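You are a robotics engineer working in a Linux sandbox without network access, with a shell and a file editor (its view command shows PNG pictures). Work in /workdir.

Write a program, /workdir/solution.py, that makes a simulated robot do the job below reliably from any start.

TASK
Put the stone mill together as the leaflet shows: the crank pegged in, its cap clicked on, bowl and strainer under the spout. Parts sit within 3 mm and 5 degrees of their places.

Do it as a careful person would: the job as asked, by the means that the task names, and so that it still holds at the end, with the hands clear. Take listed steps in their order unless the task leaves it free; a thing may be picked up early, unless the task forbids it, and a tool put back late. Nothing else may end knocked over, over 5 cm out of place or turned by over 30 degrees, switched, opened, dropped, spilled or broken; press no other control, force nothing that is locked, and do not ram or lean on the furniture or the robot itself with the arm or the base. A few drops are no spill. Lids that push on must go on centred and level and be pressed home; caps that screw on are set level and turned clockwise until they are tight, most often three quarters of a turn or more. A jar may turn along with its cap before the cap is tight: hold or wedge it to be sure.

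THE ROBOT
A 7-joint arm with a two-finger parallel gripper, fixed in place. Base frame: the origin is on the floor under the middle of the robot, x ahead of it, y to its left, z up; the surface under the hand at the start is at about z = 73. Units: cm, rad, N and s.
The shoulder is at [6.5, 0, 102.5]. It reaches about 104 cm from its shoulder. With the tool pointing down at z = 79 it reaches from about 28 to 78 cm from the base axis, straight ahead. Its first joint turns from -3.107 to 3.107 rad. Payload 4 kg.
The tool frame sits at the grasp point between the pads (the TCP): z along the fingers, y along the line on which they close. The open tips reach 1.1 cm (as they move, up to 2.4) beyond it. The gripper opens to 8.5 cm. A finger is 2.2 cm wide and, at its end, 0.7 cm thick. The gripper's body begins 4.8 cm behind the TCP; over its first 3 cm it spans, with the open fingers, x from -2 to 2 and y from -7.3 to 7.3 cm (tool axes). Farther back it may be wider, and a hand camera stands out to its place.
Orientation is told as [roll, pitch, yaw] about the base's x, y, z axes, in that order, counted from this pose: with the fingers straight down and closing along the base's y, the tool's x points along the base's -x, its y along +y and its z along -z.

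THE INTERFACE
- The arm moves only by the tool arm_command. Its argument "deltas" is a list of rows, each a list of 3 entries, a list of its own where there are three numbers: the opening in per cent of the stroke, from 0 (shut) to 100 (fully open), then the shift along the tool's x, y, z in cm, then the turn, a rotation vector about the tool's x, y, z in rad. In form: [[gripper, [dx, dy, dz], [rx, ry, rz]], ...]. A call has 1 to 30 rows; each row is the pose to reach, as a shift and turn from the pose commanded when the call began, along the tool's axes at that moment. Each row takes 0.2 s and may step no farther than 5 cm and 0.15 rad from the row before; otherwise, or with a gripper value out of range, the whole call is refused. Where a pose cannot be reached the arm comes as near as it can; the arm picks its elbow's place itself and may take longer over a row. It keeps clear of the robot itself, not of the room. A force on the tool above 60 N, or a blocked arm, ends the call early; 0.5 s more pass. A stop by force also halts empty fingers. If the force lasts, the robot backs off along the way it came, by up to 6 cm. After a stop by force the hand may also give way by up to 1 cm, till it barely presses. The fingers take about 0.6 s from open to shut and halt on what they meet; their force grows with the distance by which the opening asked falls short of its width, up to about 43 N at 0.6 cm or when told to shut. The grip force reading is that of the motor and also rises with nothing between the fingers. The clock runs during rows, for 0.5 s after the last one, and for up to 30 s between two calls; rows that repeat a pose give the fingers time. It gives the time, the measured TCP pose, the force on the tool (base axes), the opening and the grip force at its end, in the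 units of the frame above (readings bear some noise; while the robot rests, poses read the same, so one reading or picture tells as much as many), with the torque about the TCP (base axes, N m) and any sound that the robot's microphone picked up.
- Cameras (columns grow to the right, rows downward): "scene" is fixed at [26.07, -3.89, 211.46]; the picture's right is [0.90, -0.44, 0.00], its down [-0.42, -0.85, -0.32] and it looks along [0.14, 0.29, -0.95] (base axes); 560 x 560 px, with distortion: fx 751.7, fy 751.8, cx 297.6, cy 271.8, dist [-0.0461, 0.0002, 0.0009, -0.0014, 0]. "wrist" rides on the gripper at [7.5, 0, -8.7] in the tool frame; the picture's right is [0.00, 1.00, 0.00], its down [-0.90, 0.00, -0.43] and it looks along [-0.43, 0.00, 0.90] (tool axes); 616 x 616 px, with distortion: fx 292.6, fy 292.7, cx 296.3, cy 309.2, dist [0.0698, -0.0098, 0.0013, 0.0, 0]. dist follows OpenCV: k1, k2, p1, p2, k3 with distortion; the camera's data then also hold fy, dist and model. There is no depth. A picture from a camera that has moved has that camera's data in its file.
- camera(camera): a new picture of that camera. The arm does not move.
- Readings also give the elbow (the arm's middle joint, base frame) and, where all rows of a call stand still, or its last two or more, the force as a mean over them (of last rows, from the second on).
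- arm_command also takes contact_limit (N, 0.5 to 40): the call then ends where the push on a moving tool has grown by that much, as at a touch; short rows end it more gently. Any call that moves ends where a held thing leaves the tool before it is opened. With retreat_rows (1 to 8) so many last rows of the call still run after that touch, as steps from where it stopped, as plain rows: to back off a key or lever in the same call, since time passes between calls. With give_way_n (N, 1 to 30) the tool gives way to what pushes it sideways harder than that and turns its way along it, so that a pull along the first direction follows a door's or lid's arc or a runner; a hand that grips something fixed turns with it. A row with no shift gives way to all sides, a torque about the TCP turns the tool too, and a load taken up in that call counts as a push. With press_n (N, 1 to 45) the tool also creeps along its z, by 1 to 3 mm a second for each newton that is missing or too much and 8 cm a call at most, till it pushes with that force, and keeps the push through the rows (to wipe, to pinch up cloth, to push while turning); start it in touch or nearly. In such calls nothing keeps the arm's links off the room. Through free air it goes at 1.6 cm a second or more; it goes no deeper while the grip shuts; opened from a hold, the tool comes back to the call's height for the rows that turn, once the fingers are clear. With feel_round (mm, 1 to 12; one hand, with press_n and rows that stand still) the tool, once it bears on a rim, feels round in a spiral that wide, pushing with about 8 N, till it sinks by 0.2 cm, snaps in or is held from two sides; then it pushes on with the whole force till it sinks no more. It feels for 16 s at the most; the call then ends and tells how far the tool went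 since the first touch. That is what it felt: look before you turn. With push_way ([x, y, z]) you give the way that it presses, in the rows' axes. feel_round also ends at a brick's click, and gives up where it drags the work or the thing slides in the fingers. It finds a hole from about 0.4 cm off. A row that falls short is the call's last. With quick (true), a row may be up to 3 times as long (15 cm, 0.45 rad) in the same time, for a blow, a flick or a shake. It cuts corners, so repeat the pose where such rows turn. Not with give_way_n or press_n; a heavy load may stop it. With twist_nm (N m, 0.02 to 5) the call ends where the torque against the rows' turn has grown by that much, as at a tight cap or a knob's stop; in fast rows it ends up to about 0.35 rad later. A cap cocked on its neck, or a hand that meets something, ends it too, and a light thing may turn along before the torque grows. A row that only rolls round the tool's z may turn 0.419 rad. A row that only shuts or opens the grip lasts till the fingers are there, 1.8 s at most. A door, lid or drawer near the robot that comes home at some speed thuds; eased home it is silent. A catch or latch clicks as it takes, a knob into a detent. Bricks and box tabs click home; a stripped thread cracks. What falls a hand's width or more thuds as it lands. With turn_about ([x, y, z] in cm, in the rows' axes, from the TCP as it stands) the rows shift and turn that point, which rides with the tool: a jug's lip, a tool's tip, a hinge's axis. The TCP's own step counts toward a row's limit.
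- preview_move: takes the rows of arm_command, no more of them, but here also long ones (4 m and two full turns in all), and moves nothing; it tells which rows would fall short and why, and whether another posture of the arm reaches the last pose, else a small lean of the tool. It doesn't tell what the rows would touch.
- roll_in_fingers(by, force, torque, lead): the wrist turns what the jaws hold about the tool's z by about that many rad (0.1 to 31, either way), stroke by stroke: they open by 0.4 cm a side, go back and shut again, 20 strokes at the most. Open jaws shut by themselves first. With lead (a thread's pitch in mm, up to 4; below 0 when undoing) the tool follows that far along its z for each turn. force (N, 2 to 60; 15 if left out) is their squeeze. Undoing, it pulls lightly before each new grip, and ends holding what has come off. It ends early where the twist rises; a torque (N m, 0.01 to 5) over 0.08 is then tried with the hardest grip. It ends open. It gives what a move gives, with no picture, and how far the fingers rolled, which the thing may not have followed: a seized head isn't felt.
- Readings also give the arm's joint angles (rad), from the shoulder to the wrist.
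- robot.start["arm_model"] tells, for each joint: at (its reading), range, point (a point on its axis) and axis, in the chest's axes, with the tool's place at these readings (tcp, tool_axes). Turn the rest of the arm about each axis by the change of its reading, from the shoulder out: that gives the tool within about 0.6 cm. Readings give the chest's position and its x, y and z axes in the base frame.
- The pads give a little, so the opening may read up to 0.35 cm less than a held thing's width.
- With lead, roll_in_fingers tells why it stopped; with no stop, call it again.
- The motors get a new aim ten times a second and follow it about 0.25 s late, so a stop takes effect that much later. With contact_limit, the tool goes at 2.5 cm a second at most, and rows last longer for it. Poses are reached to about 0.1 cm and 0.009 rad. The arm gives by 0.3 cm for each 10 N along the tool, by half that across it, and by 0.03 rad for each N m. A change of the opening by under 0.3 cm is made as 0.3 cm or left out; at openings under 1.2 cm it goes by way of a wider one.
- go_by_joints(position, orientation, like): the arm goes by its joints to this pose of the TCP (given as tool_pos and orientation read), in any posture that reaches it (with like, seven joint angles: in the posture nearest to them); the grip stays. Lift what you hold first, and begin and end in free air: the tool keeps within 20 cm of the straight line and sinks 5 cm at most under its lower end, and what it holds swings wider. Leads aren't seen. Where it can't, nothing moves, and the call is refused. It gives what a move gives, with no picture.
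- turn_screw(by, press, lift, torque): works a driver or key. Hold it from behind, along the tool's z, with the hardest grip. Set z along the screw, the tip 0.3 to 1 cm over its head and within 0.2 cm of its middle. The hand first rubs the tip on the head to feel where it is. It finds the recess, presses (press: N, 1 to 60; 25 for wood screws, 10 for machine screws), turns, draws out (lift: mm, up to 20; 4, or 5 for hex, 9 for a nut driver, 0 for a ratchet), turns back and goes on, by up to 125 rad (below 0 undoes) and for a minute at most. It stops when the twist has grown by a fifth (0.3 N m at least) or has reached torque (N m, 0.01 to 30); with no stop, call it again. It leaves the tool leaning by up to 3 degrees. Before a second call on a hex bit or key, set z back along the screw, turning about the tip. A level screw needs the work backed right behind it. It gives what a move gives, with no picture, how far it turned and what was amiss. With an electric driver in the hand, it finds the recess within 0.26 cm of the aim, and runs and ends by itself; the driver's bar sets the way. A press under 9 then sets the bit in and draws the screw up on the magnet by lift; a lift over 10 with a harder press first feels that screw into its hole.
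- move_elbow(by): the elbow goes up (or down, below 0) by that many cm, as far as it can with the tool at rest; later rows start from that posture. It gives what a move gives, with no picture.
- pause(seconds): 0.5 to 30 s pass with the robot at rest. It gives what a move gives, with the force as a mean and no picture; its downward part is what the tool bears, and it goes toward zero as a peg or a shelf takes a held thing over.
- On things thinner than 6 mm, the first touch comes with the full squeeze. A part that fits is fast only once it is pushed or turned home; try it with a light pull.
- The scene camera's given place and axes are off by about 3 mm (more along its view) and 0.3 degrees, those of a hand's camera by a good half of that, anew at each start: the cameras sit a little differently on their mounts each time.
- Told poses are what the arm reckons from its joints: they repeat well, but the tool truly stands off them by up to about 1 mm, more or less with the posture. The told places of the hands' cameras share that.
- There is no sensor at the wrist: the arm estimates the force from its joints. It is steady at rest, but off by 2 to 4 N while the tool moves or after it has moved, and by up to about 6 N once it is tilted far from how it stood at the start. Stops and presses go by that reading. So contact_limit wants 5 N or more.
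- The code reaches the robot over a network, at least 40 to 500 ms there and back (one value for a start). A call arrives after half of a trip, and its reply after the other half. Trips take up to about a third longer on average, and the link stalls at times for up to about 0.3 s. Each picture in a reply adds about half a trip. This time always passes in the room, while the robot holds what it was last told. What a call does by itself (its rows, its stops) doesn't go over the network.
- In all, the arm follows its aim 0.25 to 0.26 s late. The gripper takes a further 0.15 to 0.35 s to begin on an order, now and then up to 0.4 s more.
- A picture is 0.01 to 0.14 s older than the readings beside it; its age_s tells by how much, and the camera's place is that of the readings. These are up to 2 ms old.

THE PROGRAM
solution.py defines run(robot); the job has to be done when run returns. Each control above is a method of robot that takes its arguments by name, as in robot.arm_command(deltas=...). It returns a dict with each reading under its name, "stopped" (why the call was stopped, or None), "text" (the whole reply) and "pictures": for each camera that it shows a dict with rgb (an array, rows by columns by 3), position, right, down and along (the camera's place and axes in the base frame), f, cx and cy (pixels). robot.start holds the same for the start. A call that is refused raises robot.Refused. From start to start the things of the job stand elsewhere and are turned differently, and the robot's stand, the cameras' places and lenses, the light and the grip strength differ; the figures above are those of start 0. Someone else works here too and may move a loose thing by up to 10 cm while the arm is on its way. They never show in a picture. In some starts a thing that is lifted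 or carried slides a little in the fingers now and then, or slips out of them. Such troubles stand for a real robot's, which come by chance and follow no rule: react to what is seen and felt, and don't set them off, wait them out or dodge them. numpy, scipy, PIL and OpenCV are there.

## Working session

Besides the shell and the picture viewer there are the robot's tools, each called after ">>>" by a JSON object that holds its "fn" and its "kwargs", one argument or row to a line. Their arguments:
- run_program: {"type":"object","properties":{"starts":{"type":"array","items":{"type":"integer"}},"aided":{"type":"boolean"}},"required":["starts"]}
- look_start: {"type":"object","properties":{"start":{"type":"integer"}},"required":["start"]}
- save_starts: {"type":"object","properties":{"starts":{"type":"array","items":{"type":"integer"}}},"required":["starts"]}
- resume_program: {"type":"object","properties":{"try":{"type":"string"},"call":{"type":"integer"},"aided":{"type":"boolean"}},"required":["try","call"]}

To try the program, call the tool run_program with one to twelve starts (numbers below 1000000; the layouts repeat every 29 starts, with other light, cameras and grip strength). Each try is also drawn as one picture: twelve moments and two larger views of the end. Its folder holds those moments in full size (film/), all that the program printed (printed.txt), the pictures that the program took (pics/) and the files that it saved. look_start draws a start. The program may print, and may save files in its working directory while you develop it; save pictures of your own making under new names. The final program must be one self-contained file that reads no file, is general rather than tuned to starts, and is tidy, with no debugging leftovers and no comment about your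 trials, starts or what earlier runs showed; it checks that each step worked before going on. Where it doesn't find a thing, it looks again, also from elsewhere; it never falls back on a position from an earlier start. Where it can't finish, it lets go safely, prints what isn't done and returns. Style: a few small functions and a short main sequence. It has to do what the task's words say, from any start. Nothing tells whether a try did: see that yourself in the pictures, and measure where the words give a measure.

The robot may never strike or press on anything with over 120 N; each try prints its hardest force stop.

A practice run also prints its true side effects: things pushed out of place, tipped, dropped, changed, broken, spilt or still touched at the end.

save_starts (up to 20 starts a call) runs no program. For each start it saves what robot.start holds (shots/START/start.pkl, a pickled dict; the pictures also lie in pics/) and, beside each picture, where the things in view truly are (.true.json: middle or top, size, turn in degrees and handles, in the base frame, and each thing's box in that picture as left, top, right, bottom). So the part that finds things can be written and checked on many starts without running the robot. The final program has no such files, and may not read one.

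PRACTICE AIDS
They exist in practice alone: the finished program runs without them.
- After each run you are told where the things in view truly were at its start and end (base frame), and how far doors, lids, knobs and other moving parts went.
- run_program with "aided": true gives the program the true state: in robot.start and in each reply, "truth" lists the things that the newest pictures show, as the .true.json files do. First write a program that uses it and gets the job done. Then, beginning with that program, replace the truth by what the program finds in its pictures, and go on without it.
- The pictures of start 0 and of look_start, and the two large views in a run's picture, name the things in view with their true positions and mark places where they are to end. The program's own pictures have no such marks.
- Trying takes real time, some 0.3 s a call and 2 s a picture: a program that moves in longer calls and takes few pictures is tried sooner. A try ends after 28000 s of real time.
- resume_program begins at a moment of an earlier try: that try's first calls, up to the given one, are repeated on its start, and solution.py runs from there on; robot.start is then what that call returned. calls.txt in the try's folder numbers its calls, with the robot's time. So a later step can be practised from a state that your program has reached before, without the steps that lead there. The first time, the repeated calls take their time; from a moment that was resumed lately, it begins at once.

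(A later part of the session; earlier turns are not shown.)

>>> {"fn": "run_program", "kwargs": {
  "starts": [112,113,114,115,116,117,118,119,120,121,122,123],
  "aided": true
}}

```text
start 112: the program ran to its end; ended at 1004 s after 476 calls; force stops 0; side effects: none; picture: runs/041_start112/film.png
truly, at the start (base frame, cm): mill bed middle [51.9, 37.6, 78.9], turned -49.0 degrees; bronze bush middle [50.9, 17.9, 74.1], turned -133.0 degrees; pivot pin middle [27.6, 40.5, 75.6], turned -45.0 degrees; upper millstone middle [36.3, 57.8, 75.7], turned 45.0 degrees; crank arm middle [25.2, 28.6, 74.0], turned -49.0 degrees; locking peg middle [43.7, 26.5, 75.1], turned 178.0 degrees; crank spindle middle [33.5, 34.6, 77.7], turned -45.0 degrees; crank grip middle [17.9, 35.6, 75.5], turned 124.0 degrees; bean hopper middle [34.1, 16.6, 75.3], turned 40.0 degrees; soy milk bowl middle [75.2, 22.3, 75.1], turned 139.0 degrees; strainer middle [65.0, 11.7, 74.4], turned 85.0 degrees; spindle cap middle [47.6, 10.6, 73.7], turned -107.0 degrees; peg block middle [32.5, 35.6, 74.2], turned -45.0 degrees; red cake box lid flap middle [20.5, 50.6, 73.1], turned to 0.0 degrees (shut 90.0, open 0.0)
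truly, at the end (base frame, cm): mill bed middle [51.9, 37.6, 78.9], turned -49.0 degrees; upper millstone middle [48.3, 41.8, 87.5], turned -48.0 degrees; crank arm middle [43.9, 46.9, 87.9], turned -50.0 degrees; locking peg middle [46.0, 44.5, 89.4], turned -170.0 degrees; crank grip middle [41.9, 49.3, 91.8], turned 145.0 degrees; bean hopper middle [50.1, 39.7, 91.3], turned 52.0 degrees; soy milk bowl middle [58.0, 30.8, 76.6], turned -179.0 degrees; strainer middle [59.0, 29.6, 78.2], turned -49.0 degrees; spindle cap middle [41.9, 49.3, 95.2], turned -59.0 degrees; peg block middle [32.5, 35.6, 74.2], turned -45.0 degrees; red cake box lid flap middle [20.5, 50.6, 73.1], turned to 0.0 degrees (shut 90.0, open 0.0); red cake box lid middle [13.7, 57.5, 73.1], turned to 0.0 degrees (shut 90.0, open 0.0); red cake box left lid wing middle [20.3, 63.7, 73.1], turned to 0.0 degrees (shut 90.0, open 0.0); red cake box right lid wing middle [7.5, 50.8, 73.1], turned to 0.0 degrees (shut 90.0, open 0.0)
truly, parts that move: red cake box lid flap turns from 90 (shut) to 0 (open) degrees: 0 at the start, 0 to 0 on the way, 0 at the end; red cake box right lid wing turns from 90 (shut) to 0 (open) degrees: 0 at the start, 0 to 0 on the way, 0 at the end; red cake box lid turns from 90 (shut) to 0 (open) degrees: 0 at the start, 0 to 0 on the way, 0 at the end; red cake box left lid wing turns from 90 (shut) to 0 (open) degrees: 0 at the start, 0 to 0 on the way, 0 at the end
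236 pin: it does not go in
408 pin: it does not go in
1003 The mill is put together.

start 113: the program ran to its end; ended at 633 s after 308 calls; force stops 0; side effects: none; picture: runs/041_start113/film.png
truly, at the start (base frame, cm): mill bed middle [51.5, 36.1, 78.9], turned -135.0 degrees; bronze bush middle [33.9, 46.8, 74.1], turned -75.0 degrees; pivot pin middle [19.4, 41.5, 75.6], turned -47.0 degrees; upper millstone middle [40.3, 64.1, 75.7], turned -37.0 degrees; crank arm middle [38.1, 50.9, 74.0], turned -54.0 degrees; locking peg middle [15.7, 35.7, 75.1], turned -148.0 degrees; crank spindle middle [25.1, 35.3, 77.7], turned -47.0 degrees; crank grip middle [30.6, 40.1, 75.5], turned 35.0 degrees; bean hopper middle [8.2, 41.8, 75.6], turned 60.0 degrees; soy milk bowl middle [66.0, 22.5, 75.1], turned -141.0 degrees; strainer middle [54.5, 10.2, 74.4], turned 56.0 degrees; spindle cap middle [20.2, 30.6, 73.7], turned -69.0 degrees; red cake box lid flap middle [11.5, 43.2, 73.1], turned to -0.0 degrees (shut 90.0, open 0.0); red cake box lid middle [6.2, 51.2, 73.1], turned to -0.0 degrees (shut 90.0, open 0.0); red cake box right lid wing middle [-1.2, 45.9, 73.1], turned to -0.0 degrees (shut 90.0, open 0.0); red cake box left lid wing middle [13.9, 56.0, 73.1], turned to 0.0 degrees (shut 90.0, open 0.0)
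truly, at the end (base frame, cm): mill bed middle [51.5, 36.1, 78.9], turned -135.0 degrees; upper millstone middle [55.4, 40.0, 87.5], turned -135.0 degrees; crank arm middle [60.2, 44.8, 87.9], turned -135.0 degrees; locking peg middle [57.9, 42.5, 89.4], turned 171.0 degrees; crank grip middle [62.3, 46.9, 91.8], turned 24.0 degrees; bean hopper middle [53.5, 38.1, 91.3], turned 21.0 degrees; soy milk bowl middle [45.0, 29.5, 76.6], turned -151.0 degrees; strainer middle [43.9, 28.5, 78.2], turned -135.0 degrees; spindle cap middle [62.4, 46.9, 95.2], turned 138.0 degrees; peg block middle [24.2, 36.3, 74.2], turned -47.0 degrees; red cake box lid flap middle [11.5, 43.2, 73.1], turned to -0.0 degrees (shut 90.0, open 0.0); red cake box left lid wing middle [13.9, 56.0, 73.2], turned to 0.0 degrees (shut 90.0, open 0.0); red cake box lid middle [6.2, 51.2, 73.2], turned to 0.0 degrees (shut 90.0, open 0.0)
truly, parts that move: red cake box lid flap turns from 90 (shut) to 0 (open) degrees: -0 at the start, -0 to -0 on the way, -0 at the end; red cake box lid turns from 90 (shut) to 0 (open) degrees: -0 at the start, -0 to -0 on the way, 0 at the end; red cake box right lid wing turns from 90 (shut) to 0 (open) degrees: -0 at the start, -0 to -0 on the way, -0 at the end; red cake box left lid wing turns from 90 (shut) to 0 (open) degrees: 0 at the start, 0 to 0 on the way, 0 at the end; red cake box left back ear turns from 90 (shut) to 0 (open) degrees: 0 at the start, 0 to 0 on the way, 0 at the end
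633 The mill is put together.

start 114: the program ran to its end; ended at 684 s after 342 calls; force stops 0; side effects: none; picture: runs/041_start114/film.png
truly, at the start (base frame, cm): mill bed middle [55.6, 45.1, 78.9], turned -44.0 degrees; bronze bush middle [37.8, 29.2, 74.1], turned -4.0 degrees; pivot pin middle [31.8, 46.2, 75.6], turned -41.0 degrees; upper millstone middle [36.9, 61.0, 75.7], turned 124.0 degrees; crank arm middle [25.6, 51.4, 74.0], turned 40.0 degrees; locking peg middle [52.1, 21.8, 75.1], turned 177.0 degrees; crank spindle middle [38.1, 40.6, 77.7], turned -41.0 degrees; crank grip middle [19.7, 43.2, 75.5], turned -160.0 degrees; bean hopper middle [25.1, 34.6, 75.3], turned 26.0 degrees; soy milk bowl middle [72.6, 25.2, 75.1], turned 73.0 degrees; strainer middle [62.6, 5.5, 74.4], turned -45.0 degrees; spindle cap middle [46.1, 30.4, 73.7], turned 164.0 degrees; peg block middle [37.0, 41.5, 74.2], turned -41.0 degrees
truly, at the end (base frame, cm): mill bed middle [55.6, 45.1, 78.9], turned -44.0 degrees; upper millstone middle [51.6, 49.0, 87.5], turned -44.0 degrees; crank arm middle [46.8, 53.7, 87.9], turned -45.0 degrees; locking peg middle [49.1, 51.5, 89.4], turned 175.0 degrees; crank grip middle [44.6, 55.9, 91.8], turned -178.0 degrees; bean hopper middle [53.6, 47.2, 91.3], turned 5.0 degrees; soy milk bowl middle [62.2, 38.8, 76.6], turned 100.0 degrees; strainer middle [63.3, 37.8, 78.2], turned -44.0 degrees; spindle cap middle [44.6, 56.0, 95.2], turned -149.0 degrees; peg block middle [37.1, 41.6, 74.2], turned -41.0 degrees; red cake box lid flap middle [20.5, 57.7, 73.1], turned to 0.0 degrees (shut 90.0, open 0.0); mill leaflet middle [75.7, 53.9, 86.3], turned -45.0 degrees; red cake box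 lid middle [13.7, 64.5, 73.1], turned to 0.0 degrees (shut 90.0, open 0.0); red cake box left lid wing middle [20.3, 70.7, 73.1], turned to 0.0 degrees (shut 90.0, open 0.0)
truly, parts that move: red cake box lid flap turns from 90 (shut) to 0 (open) degrees: 0 at the start, 0 to 0 on the way, 0 at the end; red cake box right lid wing turns from 90 (shut) to 0 (open) degrees: 0 at the start, 0 to 0 on the way, 0 at the end; red cake box lid turns from 90 (shut) to 0 (open) degrees: 0 at the start, 0 to 0 on the way, 0 at the end; red cake box left lid wing turns from 90 (shut) to 0 (open) degrees: 0 at the start, 0 to 0 on the way, 0 at the end
684 The mill is put together.

start 115: the program ran to its end; ended at 824 s after 406 calls; force stops 0; side effects: none; picture: runs/041_start115/film.png
truly, at the start (base frame, cm): mill bed middle [53.3, 34.3, 78.9], turned -34.0 degrees; bronze bush middle [31.8, 45.1, 74.1], turned 16.0 degrees; pivot pin middle [20.8, 33.0, 75.6], turned -30.0 degrees; upper millstone middle [43.1, 59.8, 75.7], turned 124.0 degrees; crank arm middle [37.1, 18.9, 74.0], turned -164.0 degrees; locking peg middle [27.6, 49.5, 75.1], turned -45.0 degrees; crank spindle middle [28.0, 28.7, 77.7], turned -30.0 degrees; crank grip middle [46.7, 17.8, 75.5], turned -145.0 degrees; bean hopper middle [16.5, 37.5, 75.3], turned -134.0 degrees; soy milk bowl middle [71.7, 18.4, 75.1], turned 105.0 degrees; strainer middle [60.6, -2.7, 74.4], turned -22.0 degrees; spindle cap middle [52.8, 7.6, 73.7], turned 166.0 degrees; peg block middle [26.8, 29.4, 74.2], turned -30.0 degrees; red cake box lid flap middle [20.5, 50.6, 73.1], turned to 0.0 degrees (shut 90.0, open 0.0); mill leaflet middle [79.0, 46.4, 86.3], turned -49.0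 degrees
truly, at the end (base frame, cm): mill bed middle [53.3, 34.3, 78.9], turned -34.0 degrees; upper millstone middle [48.7, 37.4, 87.5], turned -35.0 degrees; crank arm middle [43.2, 41.2, 87.9], turned -35.0 degrees; locking peg middle [45.8, 39.4, 89.4], turned -66.0 degrees; crank grip middle [40.7, 42.9, 91.8], turned -64.0 degrees; bean hopper middle [50.9, 35.8, 91.3], turned -180.0 degrees; soy milk bowl middle [60.7, 29.2, 76.6], turned 128.0 degrees; strainer middle [61.9, 28.3, 78.2], turned -35.0 degrees; spindle cap middle [40.6, 43.0, 95.2], turned -152.0 degrees; mill leaflet middle [79.0, 46.4, 86.3], turned -49.0 degrees
truly, parts that move: red cake box lid flap turns from 90 (shut) to 0 (open) degrees: 0 at the start, 0 to 0 on the way, 0 at the end; red cake box right lid wing turns from 90 (shut) to 0 (open) degrees: 0 at the start, 0 to 0 on the way, 0 at the end; red cake box lid turns from 90 (shut) to 0 (open) degrees: 0 at the start, 0 to 0 on the way, 0 at the end; red cake box left lid wing turns from 90 (shut) to 0 (open) degrees: 0 at the start, 0 to 0 on the way, 0 at the end
176 stone: the fingers met something
824 Stopped, as the bowl was not found again. Not done: bowl, strainer.

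start 116: the program ran to its end; ended at 680 s after 323 calls; force stops 0; side effects: none; picture: runs/041_start116/film.png
truly, at the start (base frame, cm): mill bed middle [49.1, 40.1, 78.9], turned -49.0 degrees; bronze bush middle [42.6, 16.1, 74.1], turned 60.0 degrees; pivot pin middle [19.8, 47.4, 75.6], turned -42.0 degrees; upper millstone middle [38.4, 63.6, 75.7], turned 175.0 degrees; crank arm middle [23.5, 26.6, 74.0], turned 156.0 degrees; locking peg middle [17.9, 34.3, 75.1], turned 3.0 degrees; crank spindle middle [26.1, 41.8, 77.7], turned -42.0 degrees; crank grip middle [38.7, 19.6, 75.5], turned -168.0 degrees; bean hopper middle [10.4, 43.1, 75.3], turned -134.0 degrees; soy milk bowl middle [69.2, 14.6, 75.1], turned -1.0 degrees; strainer middle [51.9, 10.4, 74.4], turned -148.0 degrees; spindle cap middle [47.2, 23.2, 73.7], turned 10.0 degrees; peg block middle [25.0, 42.8, 74.2], turned -42.0 degrees; red cake box lid flap middle [17.0, 54.2, 73.1], turned to 0.0 degrees (shut 90.0, open 0.0); red cake box right lid wing middle [3.9, 54.3, 73.1], turned to 0.0 degrees (shut 90.0, open 0.0); red cake box lid middle [10.2, 61.0, 73.1], turned to 0.0 degrees (shut 90.0, open 0.0)
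truly, at the end (base frame, cm): mill bed middle [49.1, 40.1, 78.9], turned -49.0 degrees; upper millstone middle [45.5, 44.4, 87.5], turned -50.0 degrees; crank arm middle [41.2, 49.5, 87.9], turned -50.0 degrees; locking peg middle [43.2, 47.0, 89.4], turned -18.0 degrees; crank spindle middle [39.2, 51.9, 91.1], turned -52.0 degrees; crank grip middle [39.2, 51.9, 91.8], turned -75.0 degrees; bean hopper middle [47.3, 42.3, 91.3], turned -168.0 degrees; soy milk bowl middle [55.1, 33.1, 76.6], turned 82.0 degrees; strainer middle [56.1, 32.0, 78.2], turned -50.0 degrees; spindle cap middle [39.1, 51.9, 95.2], turned 55.0 degrees; peg block middle [25.0, 42.8, 74.2], turned -42.0 degrees; red cake box lid flap middle [17.0, 54.2, 73.1], turned to 0.0 degrees (shut 90.0, open 0.0); red cake box lid middle [10.2, 61.0, 73.1], turned to 0.0 degrees (shut 90.0, open 0.0); red cake box right lid wing middle [3.9, 54.3, 73.1], turned to 0.0 degrees (shut 90.0, open 0.0); red cake box left lid wing middle [16.8, 67.2, 73.1], turned to 0.0 degrees (shut 90.0, open 0.0)
truly, parts that move: red cake box lid flap turns from 90 (shut) to 0 (open) degrees: 0 at the start, 0 to 0 on the way, 0 at the end; red cake box right lid wing turns from 90 (shut) to 0 (open) degrees: 0 at the start, 0 to 0 on the way, 0 at the end; red cake box lid turns from 90 (shut) to 0 (open) degrees: 0 at the start, 0 to 0 on the way, 0 at the end; red cake box left lid wing turns from 90 (shut) to 0 (open) degrees: 0 at the start, 0 to 0 on the way, 0 at the end
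680 The mill is put together.

start 117: the program ran to its end; ended at 1012 s after 484 calls; force stops 0; side effects: pressed on window with the arm or base; picture: runs/041_start117/film.png
truly, at the start (base frame, cm): mill bed middle [49.0, 47.7, 78.9], turned -52.0 degrees; bronze bush middle [33.2, 38.7, 74.1], turned -51.0 degrees; pivot pin middle [18.2, 51.5, 75.6], turned -45.0 degrees; upper millstone middle [32.5, 69.6, 75.7], turned 122.0 degrees; crank arm middle [33.8, 27.4, 74.0], turned -81.0 degrees; locking peg middle [23.4, 58.0, 75.1], turned 165.0 degrees; crank spindle middle [24.2, 45.5, 77.7], turned -45.0 degrees; crank grip middle [54.3, 23.1, 75.5], turned 59.0 degrees; bean hopper middle [13.8, 53.6, 75.5], turned 120.0 degrees; soy milk bowl middle [68.8, 31.3, 75.1], turned -83.0 degrees; strainer middle [51.8, 11.5, 74.4], turned 132.0 degrees; spindle cap middle [48.3, 21.2, 73.7], turned -135.0 degrees; peg block middle [23.2, 46.5, 74.2], turned -45.0 degrees
truly, at the end (base frame, cm): mill bed middle [49.0, 47.7, 78.9], turned -52.0 degrees; upper millstone middle [45.6, 52.2, 87.5], turned -51.0 degrees; crank arm middle [41.4, 57.4, 87.9], turned -52.0 degrees; locking peg middle [43.4, 54.9, 89.4], turned -137.0 degrees; crank grip middle [39.6, 59.9, 91.8], turned 96.0 degrees; bean hopper middle [47.3, 50.1, 91.3], turned -179.0 degrees; soy milk bowl middle [54.6, 40.4, 76.6], turned -67.0 degrees; strainer middle [55.5, 39.2, 78.2], turned -52.0 degrees; spindle cap middle [39.5, 60.0, 95.2], turned -47.0 degrees; peg block middle [23.2, 46.5, 74.2], turned -45.0 degrees; red cake box lid flap middle [12.0, 56.7, 73.2], turned to -0.0 degrees (shut 90.0, open 0.0); red cake box left lid wing middle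 [13.9, 69.6, 73.2], turned to 0.0 degrees (shut 90.0, open 0.0); red cake box lid middle [6.4, 64.5, 73.2], turned to 0.0 degrees (shut 90.0, open 0.0); mill leaflet middle [71.2, 63.9, 86.3], turned -48.0 degrees
truly, parts that move: red cake box lid flap turns from 90 (shut) to 0 (open) degrees: -0 at the start, -0 to -0 on the way, -0 at the end; red cake box left lid wing turns from 90 (shut) to 0 (open) degrees: 0 at the start, 0 to 0 on the way, 0 at the end; red cake box lid turns from 90 (shut) to 0 (open) degrees: 0 at the start, 0 to 0 on the way, 0 at the end; red cake box left back ear turns from 90 (shut) to 0 (open) degrees: 0 at the start, 0 to 0 on the way, 0 at the end; red cake box right lid wing turns from 90 (shut) to 0 (open) degrees: 0 at the start, 0 to 0 on the way, 0 at the end
258 peg: these have been moved: hopper
315 peg: these have been moved: hopper
386 peg: it slipped out of the fingers
488 peg: the arm was stopped on its way
1012 The mill is put together.

start 118: the program ran to its end; ended at 868 s after 397 calls; force stops 0; side effects: none; picture: runs/041_start118/film.png
truly, at the start (base frame, cm): mill bed middle [68.9, -13.6, 78.9], turned -91.0 degrees; bronze bush middle [53.1, -13.1, 74.1], turned 74.0 degrees; pivot pin middle [44.6, 19.9, 75.6], turned -92.0 degrees; upper millstone middle [73.3, 15.1, 75.7], turned -82.0 degrees; crank arm middle [45.7, -4.4, 74.0], turned 71.0 degrees; locking peg middle [51.3, 2.2, 75.1], turned -27.0 degrees; crank spindle middle [44.3, 11.5, 77.7], turned -92.0 degrees; crank grip middle [55.7, 12.3, 75.5], turned -118.0 degrees; bean hopper middle [45.8, 27.5, 75.6], turned -145.0 degrees; soy milk bowl middle [71.5, -39.6, 75.1], turned -68.0 degrees; strainer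 middle [48.4, -33.5, 74.4], turned 85.0 degrees; spindle cap middle [59.7, -34.6, 73.7], turned -134.0 degrees
truly, at the end (base frame, cm): mill bed middle [68.9, -13.6, 78.9], turned -91.0 degrees; upper millstone middle [69.0, -8.0, 87.5], turned -91.0 degrees; crank arm middle [69.3, -1.2, 87.9], turned -93.0 degrees; locking peg middle [69.1, -4.4, 89.4], turned -28.0 degrees; crank grip middle [69.4, 1.9, 91.8], turned -23.0 degrees; bean hopper middle [69.0, -10.7, 91.3], turned 167.0 degrees; soy milk bowl middle [68.9, -22.7, 76.6], turned 16.0 degrees; strainer middle [68.9, -24.3, 78.2], turned -90.0 degrees; spindle cap middle [69.4, 2.0, 95.2], turned -94.0 degrees; peg block middle [44.3, 12.9, 74.2], turned -92.0 degrees; mill leaflet middle [94.2, -0.6, 86.3], turned -93.0 degrees; red cake box lid flap middle [48.3, 26.6, 73.1], turned to -0.0 degrees (shut 90.0, open 0.0)
truly, parts that move: red cake box lid flap turns from 90 (shut) to 0 (open) degrees: -0 at the start, -0 to -0 on the way, -0 at the end; red cake box right lid wing turns from 90 (shut) to 0 (open) degrees: 0 at the start, 0 to 0 on the way, 0 at the end; red cake box lid turns from 90 (shut) to 0 (open) degrees: -0 at the start, -0 to -0 on the way, 0 at the end; red cake box left lid wing turns from 90 (shut) to 0 (open) degrees: 0 at the start, 0 to 0 on the way, 0 at the end
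71 bush: it slipped out of the fingers
100 bush: these have been moved: bed
308 crank: it is not where it was
868 The mill is put together.

start 119: the program ran to its end; ended at 785 s after 324 calls; force stops 0; side effects: none; picture: runs/041_start119/film.png
truly, at the start (base frame, cm): mill bed middle [54.7, 44.3, 78.9], turned -45.0 degrees; bronze bush middle [36.5, 45.0, 74.1], turned -17.0 degrees; pivot pin middle [27.1, 44.9, 75.6], turned -43.0 degrees; upper millstone middle [40.0, 63.5, 75.7], turned -125.0 degrees; crank arm middle [60.2, 20.9, 74.0], turned -109.0 degrees; locking peg middle [31.6, 26.2, 75.1], turned -125.0 degrees; crank spindle middle [33.2, 39.2, 77.7], turned -43.0 degrees; crank grip middle [47.3, 17.0, 75.5], turned -42.0 degrees; bean hopper middle [20.7, 49.8, 75.6], turned -80.0 degrees; soy milk bowl middle [78.1, 16.9, 75.1], turned 31.0 degrees; strainer middle [66.6, 3.8, 74.4], turned 159.0 degrees; spindle cap middle [29.1, 32.0, 73.7], turned 118.0 degrees; peg block middle [32.2, 40.1, 74.2], turned -43.0 degrees; red cake box lid flap middle [23.9, 54.4, 73.1], turned to -0.0 degrees (shut 90.0, open 0.0)
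truly, at the end (base frame, cm): mill bed middle [54.7, 44.3, 78.9], turned -45.0 degrees; upper millstone middle [50.8, 48.1, 87.5], turned -45.0 degrees; crank arm middle [46.1, 52.9, 87.9], turned -46.0 degrees; locking peg middle [48.4, 50.6, 89.4], turned -117.0 degrees; crank grip middle [44.0, 55.0, 91.8], turned 18.0 degrees; bean hopper middle [52.8, 46.2, 91.3], turned -100.0 degrees; soy milk bowl middle [61.4, 37.7, 76.6], turned 101.0 degrees; strainer middle [62.4, 36.7, 78.2], turned -45.0 degrees; spindle cap middle [43.9, 55.1, 95.2], turned 160.0 degrees; peg block middle [32.2, 40.1, 74.2], turned -43.0 degrees; red cake box lid flap middle [23.9, 54.4, 73.1], turned to -0.0 degrees (shut 90.0, open 0.0); red cake box lid middle [16.0, 59.9, 73.1], turned to -0.0 degrees (shut 90.0, open 0.0); red cake box right lid wing middle [11.1, 52.3, 73.2], turned to 0.0 degrees (shut 90.0, open 0.0); red cake box left lid wing middle [21.5, 67.2, 73.1], turned to 0.0 degrees (shut 90.0, open 0.0); yellow mooncake middle [29.7, 76.8, 74.9], turned 6.0 degrees
truly, parts that move: red cake box lid flap turns from 90 (shut) to 0 (open) degrees: -0 at the start, -0 to -0 on the way, -0 at the end; red cake box right lid wing turns from 90 (shut) to 0 (open) degrees: 0 at the start, 0 to 0 on the way, 0 at the end; red cake box lid turns from 90 (shut) to 0 (open) degrees: -0 at the start, -0 to -0 on the way, -0 at the end; red cake box left lid wing turns from 90 (shut) to 0 (open) degrees: 0 at the start, 0 to 0 on the way, 0 at the end
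784 The mill is put together.

start 120: the program ran to its end; ended at 679 s after 330 calls; force stops 0; side effects: none; picture: runs/041_start120/film.png
truly, at the start (base frame, cm): mill bed middle [54.6, 38.0, 78.9], turned -46.0 degrees; bronze bush middle [49.7, 19.7, 74.1], turned 58.0 degrees; pivot pin middle [31.7, 39.9, 75.6], turned -41.0 degrees; upper millstone middle [43.5, 62.7, 75.7], turned 76.0 degrees; crank arm middle [33.7, 25.9, 74.0], turned -59.0 degrees; locking peg middle [36.9, 55.7, 75.1], turned 170.0 degrees; crank spindle middle [38.0, 34.4, 77.7], turned -41.0 degrees; crank grip middle [45.1, 14.5, 75.5], turned 138.0 degrees; bean hopper middle [16.9, 42.4, 75.3], turned -23.0 degrees; soy milk bowl middle [77.6, 21.7, 75.1], turned 58.0 degrees; strainer middle [63.1, 8.2, 74.4], turned -111.0 degrees; spindle cap middle [38.8, 18.9, 73.7], turned -110.0 degrees
truly, at the end (base frame, cm): mill bed middle [54.6, 38.0, 78.9], turned -46.0 degrees; upper millstone middle [50.8, 42.0, 87.5], turned -46.0 degrees; crank arm middle [46.2, 46.9, 87.9], turned -47.0 degrees; locking peg middle [48.4, 44.6, 89.4], turned 142.0 degrees; crank grip middle [44.1, 49.2, 91.8], turned -121.0 degrees; bean hopper middle [52.7, 40.0, 91.3], turned -53.0 degrees; soy milk bowl middle [61.0, 31.4, 76.6], turned 103.0 degrees; strainer middle [62.1, 30.3, 78.2], turned -46.0 degrees; spindle cap middle [44.1, 49.3, 95.2], turned -90.0 degrees; peg block middle [36.9, 35.3, 74.2], turned -41.0 degrees; red cake box lid flap middle [24.0, 54.2, 73.1], turned to 0.0 degrees (shut 90.0, open 0.0); red cake box lid middle [17.2, 61.0, 73.1], turned to 0.0 degrees (shut 90.0, open 0.0); red cake box right lid wing middle [11.0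, 54.3, 73.1], turned to 0.0 degrees (shut 90.0, open 0.0); mill leaflet middle [79.2, 48.4, 86.3], turned -38.0 degrees; red cake box left lid wing middle [23.9, 67.2, 73.1], turned to 0.0 degrees (shut 90.0, open 0.0)
truly, parts that move: red cake box lid flap turns from 90 (shut) to 0 (open) degrees: 0 at the start, 0 to 0 on the way, 0 at the end; red cake box right lid wing turns from 90 (shut) to 0 (open) degrees: 0 at the start, 0 to 0 on the way, 0 at the end; red cake box lid turns from 90 (shut) to 0 (open) degrees: 0 at the start, 0 to 0 on the way, 0 at the end; red cake box left lid wing turns from 90 (shut) to 0 (open) degrees: 0 at the start, 0 to 0 on the way, 0 at the end
369 grip: it is not where it was
679 The mill is put together.

start 121: the program ran to its end; ended at 719 s after 346 calls; force stops 0; side effects: none; picture: runs/041_start121/film.png
truly, at the start (base frame, cm): mill bed middle [60.4, 32.0, 78.9], turned -137.0 degrees; bronze bush middle [31.9, 40.2, 74.1], turned 12.0 degrees; pivot pin middle [25.4, 38.1, 75.6], turned -44.0 degrees; upper millstone middle [39.7, 48.2, 75.7], turned -85.0 degrees; crank arm middle [41.7, 19.9, 74.0], turned -108.0 degrees; locking peg middle [31.7, 56.1, 75.1], turned 167.0 degrees; crank spindle middle [31.5, 32.3, 77.7], turned -44.0 degrees; crank grip middle [46.6, 38.0, 75.5], turned -153.0 degrees; bean hopper middle [23.4, 27.4, 75.3], turned 26.0 degrees; soy milk bowl middle [73.7, 18.4, 75.1], turned 125.0 degrees; strainer middle [54.3, 3.0, 74.4], turned -15.0 degrees; spindle cap middle [67.8, 12.2, 73.7], turned 42.0 degrees
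truly, at the end (base frame, cm): mill bed middle [60.4, 32.0, 78.9], turned -137.0 degrees; upper millstone middle [64.5, 35.9, 87.5], turned -137.0 degrees; crank arm middle [69.4, 40.4, 87.9], turned -138.0 degrees; locking peg middle [67.0, 38.2, 89.4], turned 126.0 degrees; crank grip middle [71.7, 42.5, 91.8], turned -72.0 degrees; bean hopper middle [62.6, 34.0, 91.3], turned 9.0 degrees; soy milk bowl middle [53.7, 25.6, 76.6], turned 119.0 degrees; strainer middle [52.6, 24.6, 78.2], turned -137.0 degrees; spindle cap middle [71.7, 42.5, 95.2], turned 68.0 degrees; peg block middle [30.5, 33.2, 74.2], turned -44.0 degrees; red cake box lid flap middle [24.0, 47.1, 73.1], turned to 0.0 degrees (shut 90.0, open 0.0); mill leaflet middle [79.3, 51.0, 86.3], turned -45.0 degrees; red cake box left lid wing middle [23.9, 60.1, 73.1], turned to 0.0 degrees (shut 90.0, open 0.0); red cake box lid middle [17.2, 53.9, 73.1], turned to 0.0 degrees (shut 90.0, open 0.0)
truly, parts that move: red cake box lid flap turns from 90 (shut) to 0 (open) degrees: 0 at the start, 0 to 0 on the way, 0 at the end; red cake box right lid wing turns from 90 (shut) to 0 (open) degrees: 0 at the start, 0 to 0 on the way, 0 at the end; red cake box lid turns from 90 (shut) to 0 (open) degrees: 0 at the start, 0 to 0 on the way, 0 at the end; red cake box left lid wing turns from 90 (shut) to 0 (open) degrees: 0 at the start, 0 to 0 on the way, 0 at the end
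719 The mill is put together.

start 122: the program ran to its end; ended at 593 s after 300 calls; force stops 0; side effects: none; picture: runs/041_start122/film.png
truly, at the start (base frame, cm): mill bed middle [61.6, 30.8, 78.9], turned -44.0 degrees; bronze bush middle [37.9, 19.9, 74.1], turned 60.0 degrees; pivot pin middle [22.2, 41.4, 75.6], turned -45.0 degrees; upper millstone middle [43.8, 53.5, 75.7], turned -44.0 degrees; crank arm middle [45.9, 43.3, 74.0], turned 46.0 degrees; locking peg middle [35.9, 45.7, 75.1], turned 155.0 degrees; crank spindle middle [28.2, 35.4, 77.7], turned -45.0 degrees; crank grip middle [48.5, 22.2, 75.5], turned -84.0 degrees; bean hopper middle [39.7, 27.3, 75.3], turned 100.0 degrees; soy milk bowl middle [80.8, 14.6, 75.1], turned -88.0 degrees; strainer middle [57.7, 1.4, 74.4], turned 7.0 degrees; spindle cap middle [59.0, 15.4, 73.7], turned -113.0 degrees; peg block middle [27.2, 36.4, 74.2], turned -45.0 degrees
truly, at the end (base frame, cm): mill bed middle [61.6, 30.8, 78.9], turned -44.0 degrees; upper millstone middle [57.6, 34.8, 87.5], turned -44.0 degrees; crank arm middle [52.8, 39.5, 87.9], turned -45.0 degrees; locking peg middle [55.0, 37.2, 89.4], turned 147.0 degrees; crank grip middle [50.6, 41.6, 91.8], turned 61.0 degrees; bean hopper middle [59.6, 32.9, 91.3], turned 71.0 degrees; soy milk bowl middle [68.1, 24.5, 76.6], turned 12.0 degrees; strainer middle [69.2, 23.5, 78.2], turned -44.0 degrees; spindle cap middle [50.6, 41.7, 95.2], turned -109.0 degrees; peg block middle [27.1, 36.4, 74.2], turned -45.0 degrees; mill leaflet middle [65.0, 61.4, 86.3], turned -47.0 degrees; red cake box lid flap middle [20.5, 50.6, 73.1], turned to 0.0 degrees (shut 90.0, open 0.0)
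truly, parts that move: red cake box lid flap turns from 90 (shut) to 0 (open) degrees: 0 at the start, 0 to 0 on the way, 0 at the end; red cake box right lid wing turns from 90 (shut) to 0 (open) degrees: 0 at the start, 0 to 0 on the way, 0 at the end; red cake box lid turns from 90 (shut) to 0 (open) degrees: 0 at the start, 0 to 0 on the way, 0 at the end; red cake box left lid wing turns from 90 (shut) to 0 (open) degrees: 0 at the start, 0 to 0 on the way, 0 at the end
593 The mill is put together.

start 123: the program ran to its end; ended at 846 s after 462 calls; force stops 0; side effects: none; picture: runs/041_start123/film.png
truly, at the start (base frame, cm): mill bed middle [55.6, 35.7, 78.9], turned -63.0 degrees; bronze bush middle [41.3, 19.1, 74.1], turned -52.0 degrees; pivot pin middle [21.1, 42.2, 75.6], turned -39.0 degrees; upper millstone middle [40.3, 60.0, 75.7], turned -17.0 degrees; crank arm middle [34.2, 25.8, 74.0], turned 53.0 degrees; locking peg middle [33.8, 46.2, 75.1], turned 19.0 degrees; crank spindle middle [27.6, 36.9, 77.7], turned -39.0 degrees; crank grip middle [17.5, 31.4, 75.5], turned 121.0 degrees; bean hopper middle [6.6, 45.6, 75.6], turned -60.0 degrees; soy milk bowl middle [72.4, 8.0, 75.1], turned 138.0 degrees; strainer middle [50.7, 9.1, 74.4], turned 76.0 degrees; spindle cap middle [64.6, 15.8, 73.7], turned -101.0 degrees
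truly, at the end (base frame, cm): mill bed middle [55.6, 35.7, 78.9], turned -63.0 degrees; upper millstone middle [53.2, 40.6, 87.5], turned -63.0 degrees; crank arm middle [50.2, 46.7, 87.9], turned -64.0 degrees; locking peg middle [51.6, 43.8, 89.4], turned 12.0 degrees; crank spindle middle [48.9, 49.5, 91.1], turned -43.0 degrees; crank grip middle [48.9, 49.6, 91.8], turned 117.0 degrees; bean hopper middle [54.4, 38.3, 91.3], turned -114.0 degrees; soy milk bowl middle [59.5, 27.5, 76.6], turned -137.0 degrees; strainer middle [60.2, 26.2, 78.2], turned -64.0 degrees; spindle cap middle [48.8, 49.6, 95.2], turned -72.0 degrees; peg block middle [26.6, 37.7, 74.2], turned -39.0 degrees; red cake box lid flap middle [12.8, 47.3, 73.2], turned to 0.0 degrees (shut 90.0, open 0.0); mill leaflet middle [76.5, 50.7, 86.3], turned -46.0 degrees; red cake box left lid wing middle [16.5, 59.7, 73.1], turned to 0.0 degrees (shut 90.0, open 0.0)
truly, parts that move: red cake box lid flap turns from 90 (shut) to 0 (open) degrees: 0 at the start, 0 to 0 on the way, 0 at the end; red cake box lid turns from 90 (shut) to 0 (open) degrees: -0 at the start, -0 to -0 on the way, -0 at the end; red cake box right lid wing turns from 90 (shut) to 0 (open) degrees: 0 at the start, 0 to 0 on the way, 0 at the end; red cake box left lid wing turns from 90 (shut) to 0 (open) degrees: 0 at the start, 0 to 0 on the way, 0 at the end
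727 strainer: it does not go in
846 The mill is put together.
```

```bash
cd /workdir && cat dev/lg.sh; W=230 dev/lg.sh 041_start117 240 620
```

```text
#!/bin/bash
# lg.sh RUN T0 T1 [regex]
awk -v a=$2 -v b=$3 '$1>=a && $1<=b' /workdir/runs/$1/log.txt | grep -E "${4:-.}" | sed -E 's/ +/ /g; s/tilt 0 //g; s/yaw -?0( |$)//g; s/0\.([0-9])/.\1/g; s/stopped in row/row/; s/the tool went since the first touch/went/' | cut -c1-${W:-210}
 243 held crank s.40 slid [ .01 -.01 -.01] [-0. -.1 0. ] misfit [-.22 .28 .04] err [.03 .07 .16] tilt 1 
 243 pushed crank True left -.26 F [-7.2 1.3 -1. ]
 250 in_place crank .95 misfit [-.02 .11 .01] err [-.07 .04 .19] tilt 1 bed s1.00 err [-.05 .1 .17] | stone s.74 err [-.08 .03 .16] yaw 1
 250 plan peg .32 lean 0 w 1.58 target None shift None q [ 1.02 .96 .24 .65 -.37 1.5 -1.78]
 258 stock: lost [('hopper', 'err [ .49 -.44 -.13] tilt 25')]
 258 ## peg: these have been moved: hopper
 272 detect hopper (13.95 53.38 73.06 yaw .9 tilt 6.6) .77 err [ .35 -.39 -.15] tilt 25
 272 in_place hopper .01 misfit [.08 .19 0. ] err [33.43 -3.82 15.93] tilt 25 bed s.76 err [-.07 .02 .06] | stone s.95 err [-.04 .03 .05] 
 272 stock: lost [('peg', 'err [-.05 .02 .03] tilt 0')]
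 293 detect peg (23.33 58.03 73.02 yaw -.0 tilt .1) .97 err [-.06 .03 .06] tilt 0
 293 in_place peg .02 misfit [.18 .3 .01] err [2.2 -3.59 14.62] bed s.77 err [-.07 .04 .12] | stone s.92 err [-.07 .02 .11] 
 308 in_place crank .95 misfit [0. .02 0. ] err [-.08 .02 .11] tilt 1 bed s.92 err [-.04 .05 .1 ] | stone s.93 err [-.06 .01 .1 ] 
 308 reviewed; to do ['peg', 'spindle', 'grip'] set()
 308 plan peg .32 lean 0 w 1.58 target None shift None q [ .93 .27 -.04 1.85 .02 .58 -.01]
 315 stock: lost [('hopper', 'err [ .35 -.39 -.15] tilt 25')]
 315 ## peg: these have been moved: hopper
 329 detect hopper (13.97 53.37 73.09 yaw .9 tilt 6.2) .77 err [ .35 -.4 -.12] tilt 25
 329 in_place hopper .01 misfit [-.03 .06 .01] err [33.7 -3.79 15.82] tilt 25 bed s.78 err [-.06 .02 .06] | stone s.93 err [-.04 .04 .05] 
 329 stock: lost [('peg', 'err [-.06 .03 .06] tilt 0')]
 350 detect peg (23.33 58.04 73.00 yaw -.1 tilt .1) 1.00 err [-.07 .04 .04] tilt 0
 350 in_place peg .02 misfit [.15 .31 .01] err [2.23 -3.59 14.6 ] bed s.77 err [-.05 .05 .12] | stone s.91 err [-.06 .02 .11] 
 365 in_place crank .95 misfit [.01 .03 0. ] err [-.08 .01 .09] tilt 1 bed s.91 err [-.04 .03 .1 ] | stone s.91 err [-.06 -0. .09] 
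 365 reviewed; to do ['peg', 'spindle', 'grip'] set()
 365 plan peg .32 lean 0 w 1.58 target None shift None q [ .95 .27 -.02 1.84 0. .59 0. ]
 375 hover peg (23.33 58.02 73.01 yaw 75.6 tilt .2) 1.00 moved .03 err [-.07 .01 .05] tilt 0
 383 took peg w 1.59 short .01
 386 ! ['row 4: the held thing left the tool'] F [ .2 .4 -2.1] z 87.5 w .00
 386 ## peg: it slipped out of the fingers
 400 detect peg (26.06 58.04 73.35 yaw -11.8 tilt 81.9) 1.00 err [-.07 .02 -.04] tilt 82
 400 in_place peg .02 misfit [.21 .28 0. ] err [15.37 -3.16 16.06] tilt 82 bed s.79 err [-.06 .07 .12] | stone s.90 err [-.07 .03 .11] 
 415 in_place crank .94 misfit [.01 .03 .01] err [-.08 .02 .08] tilt 1 bed s.88 err [-.03 .04 .09] | stone s.91 err [-.06 .01 .08] 
 415 reviewed; to do ['peg', 'spindle', 'grip'] set()
 415 plan peg .35 lean 1 w 1.58 target (37.81 35.96 73.37 yaw -112.5 tilt 82.0) shift None q [ .94 .27 -.03 1.84 .01 .59 -0. ]
 431 hover peg (26.15 58.04 73.39 yaw -11.4 tilt 81.8) .98 moved .10 err [ .03 .02 -0. ] tilt 82
 438 took peg w 1.56 short .01
 443 held peg s.82 slid [ .03 0. -.03] [-0. .7 0. ] misfit [-12.07 19.62 1.5 ] err [ .03 -.02 -.03] tilt 83
 452 plan peg 3.70 lean 14 w 1.58 target (37.00 34.00 73.00 yaw 135.0 tilt .0) shift None q [ .85 .65 .04 1.81 -.03 .7 .38]
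 463 ! ['out of reach, approached as far as the arm can: row 1'] F [ .6 .6 -1. ] z 88.7 w 8.49
 463 elbow [ 1.3 .45 .75 2.03 -.72 .67 -2.04] [ 1.2 .41 .6 2.03 -.63 .63 -2.13] [.02 .02 .03]
 468 hover peg (37.88 36.13 73.40 yaw -112.4 tilt 82.4) 1.00 moved .19 err [ .07 .17 -.01] tilt 83
 475 took peg w 1.56 short .01
 488 ! ['the upper arm leant on something, up to 89 N', 'hardest press of base, trunk or arm so far: 88 N', 'row 19: the arm was blocked'] F [.3 3. .9] z 8.0 w 1.56
 488 ## peg: the arm was stopped on its way
 492 ! ['the upper arm leant on something, up to 74 N', 'hardest press of base, trunk or arm so far: 88 N', 'row 6: the arm was blocked (upper arm on something outside)'] F [-.1 2.4 .1] z 8.6 w 1.56
 493 ! ['hardest press of base, trunk or arm so far: 88 N'] F [-.3 2.5 .1] z 8.6 w 2.91
 494 ! ['hardest press of base, trunk or arm so far: 88 N'] F [ 0. 2.6 -.4] z 85.6 w 2.91
 496 ! ['hardest press of base, trunk or arm so far: 88 N'] F [-.3 2.4 -.2] z 85.5 w 8.52
 502 ! ['hardest press of base, trunk or arm so far: 88 N'] F [ 2. 1.3 -.3] z 98.7 w 8.52
 504 ! ['out of reach, approached as far as the arm can: row 1', 'hardest press of base, trunk or arm so far: 88 N'] F [ 1.8 .5 -.3] z 98.7 w 8.52
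 504 elbow [-.3 -.22 -.75 2.3 -.42 .61 .49] [ .26 -.16 -.32 2.31 -.17 .56 .21] [0. .02 .02]
 507 ! ['hardest press of base, trunk or arm so far: 88 N'] F [ .9 .1 -1.4] z 98.7 w 8.52
 510 ! ['hardest press of base, trunk or arm so far: 88 N'] F [ 1.5 1. -1.3] z 98.7 w 8.52
 510 detect peg (35.18 32.41 73.41 yaw 103.6 tilt 82.0) 1.00 err [-.02 -.03 0. ] tilt 82
 510 in_place peg .02 misfit [.63 .15 0. ] err [ 8.84 2.05 16.42] tilt 82 bed s.67 err [-.04 .05 .05] yaw -1 | stone s.91 err [-.07 -0. .04] 
 520 ! ['hardest press of base, trunk or arm so far: 88 N'] F [ .1 .2 -1.9] z 98.7 w 8.52
 522 ! ['hardest press of base, trunk or arm so far: 88 N'] F [-.4 -1. -1.4] z 98.7 w 8.52
 526 ! ['hardest press of base, trunk or arm so far: 88 N'] F [ 2.5 .6 -1.1] z 98.7 w 8.52
 526 in_place crank .95 misfit [-.01 .02 0. ] err [-.06 .01 .11] tilt 1 bed s.92 err [-.03 .04 .11] | stone s.92 err [-.05 0. .1 ] 
 526 reviewed; to do ['peg', 'spindle', 'grip'] set()
 526 plan peg 3.20 lean 14 w 1.58 target (37.00 34.00 73.00 yaw -45.0 tilt .0) shift None q [ .6 .31 -.47 1.83 .27 .6 -.24]
 534 ! ['hardest press of base, trunk or arm so far: 88 N'] F [1.8 .8 .3] z 88.6 w 8.52
 539 ! ['hardest press of base, trunk or arm so far: 88 N'] F [1.1 .6 1.2] z 79.6 w 8.52
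 539 hover peg (35.19 32.45 73.42 yaw -76.7 tilt 82.2) 1.00 moved .06 err [.01 .01 .01] tilt 82
 541 ! ['hardest press of base, trunk or arm so far: 88 N'] F [ 1. -.2 -.4] z 79.7 w 3.12
 544 ! ['hardest press of base, trunk or arm so far: 88 N'] F [ 1.9 -1.5 .4] z 75.7 w 3.12
 545 ! ['hardest press of base, trunk or arm so far: 88 N'] F [ 2. -.9 -.3] z 75.7 w 1.56
 546 ! ['hardest press of base, trunk or arm so far: 88 N'] F [ 2. -1. -.2] z 75.7 w 1.56
 546 took peg w 1.56 short .00
 552 ! ['the upper arm leant on something, up to 14 N', 'hardest press of base, trunk or arm so far: 88 N'] F [-1. 3.1 1.8] z 79.2 w 1.56
 554 ! ['hardest press of base, trunk or arm so far: 88 N'] F [-1.1 3.3 .7] z 79.3 w 1.56
 554 elbow [-.32 1.62 -1.23 1.44 .29 1.14 1.78] [-.2 1.38 -.82 1.45 -.2 1.13 2.18] [ .02 -.09 .03]
 554 held peg s.62 slid [.03 0. .27] [ 0. 17.5 0. ] misfit [-12.36 21.24 .31] err [-.39 .45 -.02] tilt 0
 557 ! ['hardest press of base, trunk or arm so far: 88 N'] F [.3 2.8 1.4] z 78.5 w 1.56
 560 ! ['hardest press of base, trunk or arm so far: 88 N'] F [.3 2.4 3.2] z 77.7 w 1.56
 561 ! ['hardest press of base, trunk or arm so far: 88 N'] F [.3 2.4 .9] z 77.7 w 2.91
 562 ! ['hardest press of base, trunk or arm so far: 88 N'] F [-1. 2.4 .4] z 82.6 w 2.91
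 564 ! ['hardest press of base, trunk or arm so far: 88 N'] F [-1. 2.4 .4] z 82.6 w 8.52
 564 plan peg .32 lean 0 w 1.58 target None shift None q [-.12 1.09 -.79 1.59 -.15 .98 2.02]
 571 ! ['hardest press of base, trunk or arm so far: 88 N'] F [2.3 .1 .2] z 88.8 w 8.52
 572 ! ['hardest press of base, trunk or arm so far: 88 N'] F [2.5 .3 .2] z 88.6 w 8.52
 576 ! ['hardest press of base, trunk or arm so far: 88 N'] F [1.9 .4 .7] z 82.1 w 8.52
 576 hover peg (36.90 34.02 73.00 yaw 45.0 tilt .0) .00 moved .10 err [ .3 -.18 1.44] tilt 82
 576 detect peg (38.13 32.73 73.39 yaw 135.6 tilt 82.1) 1.00 err [ .02 .01 -.02] tilt 82
 576 plan peg 3.16 lean 37 w 1.58 target (37.00 34.00 73.00 yaw -45.0 tilt .0) shift None q [ .8 .64 -.04 1.77 .03 .74 -.07]
 585 ! ['hardest press of base, trunk or arm so far: 88 N'] F [ 1.7 -1.4 .4] z 88.8 w 8.52
 587 ! ['out of reach, approached as far as the arm can: row 1', 'hardest press of base, trunk or arm so far: 88 N'] F [ 1.5 -1.2 -.7] z 88.8 w 8.52
 587 elbow [ 1.64 .79 .64 1.58 .2 1.11 -1.99] [ 1.48 .74 .35 1.57 .39 1.16 -2.16] [.03 .02 .04]
 592 ! ['hardest press of base, trunk or arm so far: 88 N'] F [ 2.4 -1.5 -.4] z 79.5 w 8.52
 592 hover peg (38.11 32.77 73.36 yaw -44.4 tilt 82.0) .92 moved .05 err [-0. .05 -.04] tilt 82
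 594 ! ['hardest press of base, trunk or arm so far: 88 N'] F [ 2.6 -1.4 -.3] z 79.5 w 3.15
 597 ! ['hardest press of base, trunk or arm so far: 88 N'] F [ 1.6 -2.9 4.9] z 75.5 w 3.15
 598 ! ['hardest press of base, trunk or arm so far: 88 N'] F [ .9 -2.1 5.9] z 75.6 w 1.56
 599 ! ['hardest press of base, trunk or arm so far: 88 N'] F [ 1. -2.2 6.1] z 75.6 w 1.56
 599 took peg w 1.56 short .24
 604 ! ['hardest press of base, trunk or arm so far: 88 N'] F [-.5 2.2 .8] z 79.6 w 1.56
 604 held peg s.72 slid [ .21 -.01 .15] [-.1 .4 .1] misfit [-12.99 21.76 .01] err [.04 .05 .06] tilt 0
 605 ! ['hardest press of base, trunk or arm so far: 88 N'] F [.6 1.4 1.2] z 78.7 w 1.56
 608 ! ['hardest press of base, trunk or arm so far: 88 N', 'row 9: contact'] F [.2 1.8 2.2] z 78.3 w 1.56
 609 ! ['hardest press of base, trunk or arm so far: 88 N'] F [.1 1.8 1.2] z 78.3 w 2.97
 611 ! ['hardest press of base, trunk or arm so far: 88 N'] F [ .3 .9 -.3] z 83.3 w 2.97
 612 ! ['hardest press of base, trunk or arm so far: 88 N'] F [ .4 1. -.5] z 83.3 w 8.52
 612 plan peg .32 lean 0 w 1.58 target None shift None q [ .02 .95 -.55 1.62 -.36 .99 -.96]
 619 ! ['hardest press of base, trunk or arm so far: 88 N'] F [1.1 .5 .6] z 88.6 w 8.52
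 620 ! ['out of reach, approached as far as the arm can: row 1', 'hardest press of base, trunk or arm so far: 88 N'] F [ 1.2 .1 -.2] z 88.6 w 8.52
 620 elbow [ .43 .62 -.62 1.69 .42 .97 -.42] [ .64 .55 -.29 1.7 .18 .92 -.21] [-.01 .02 .01]
```

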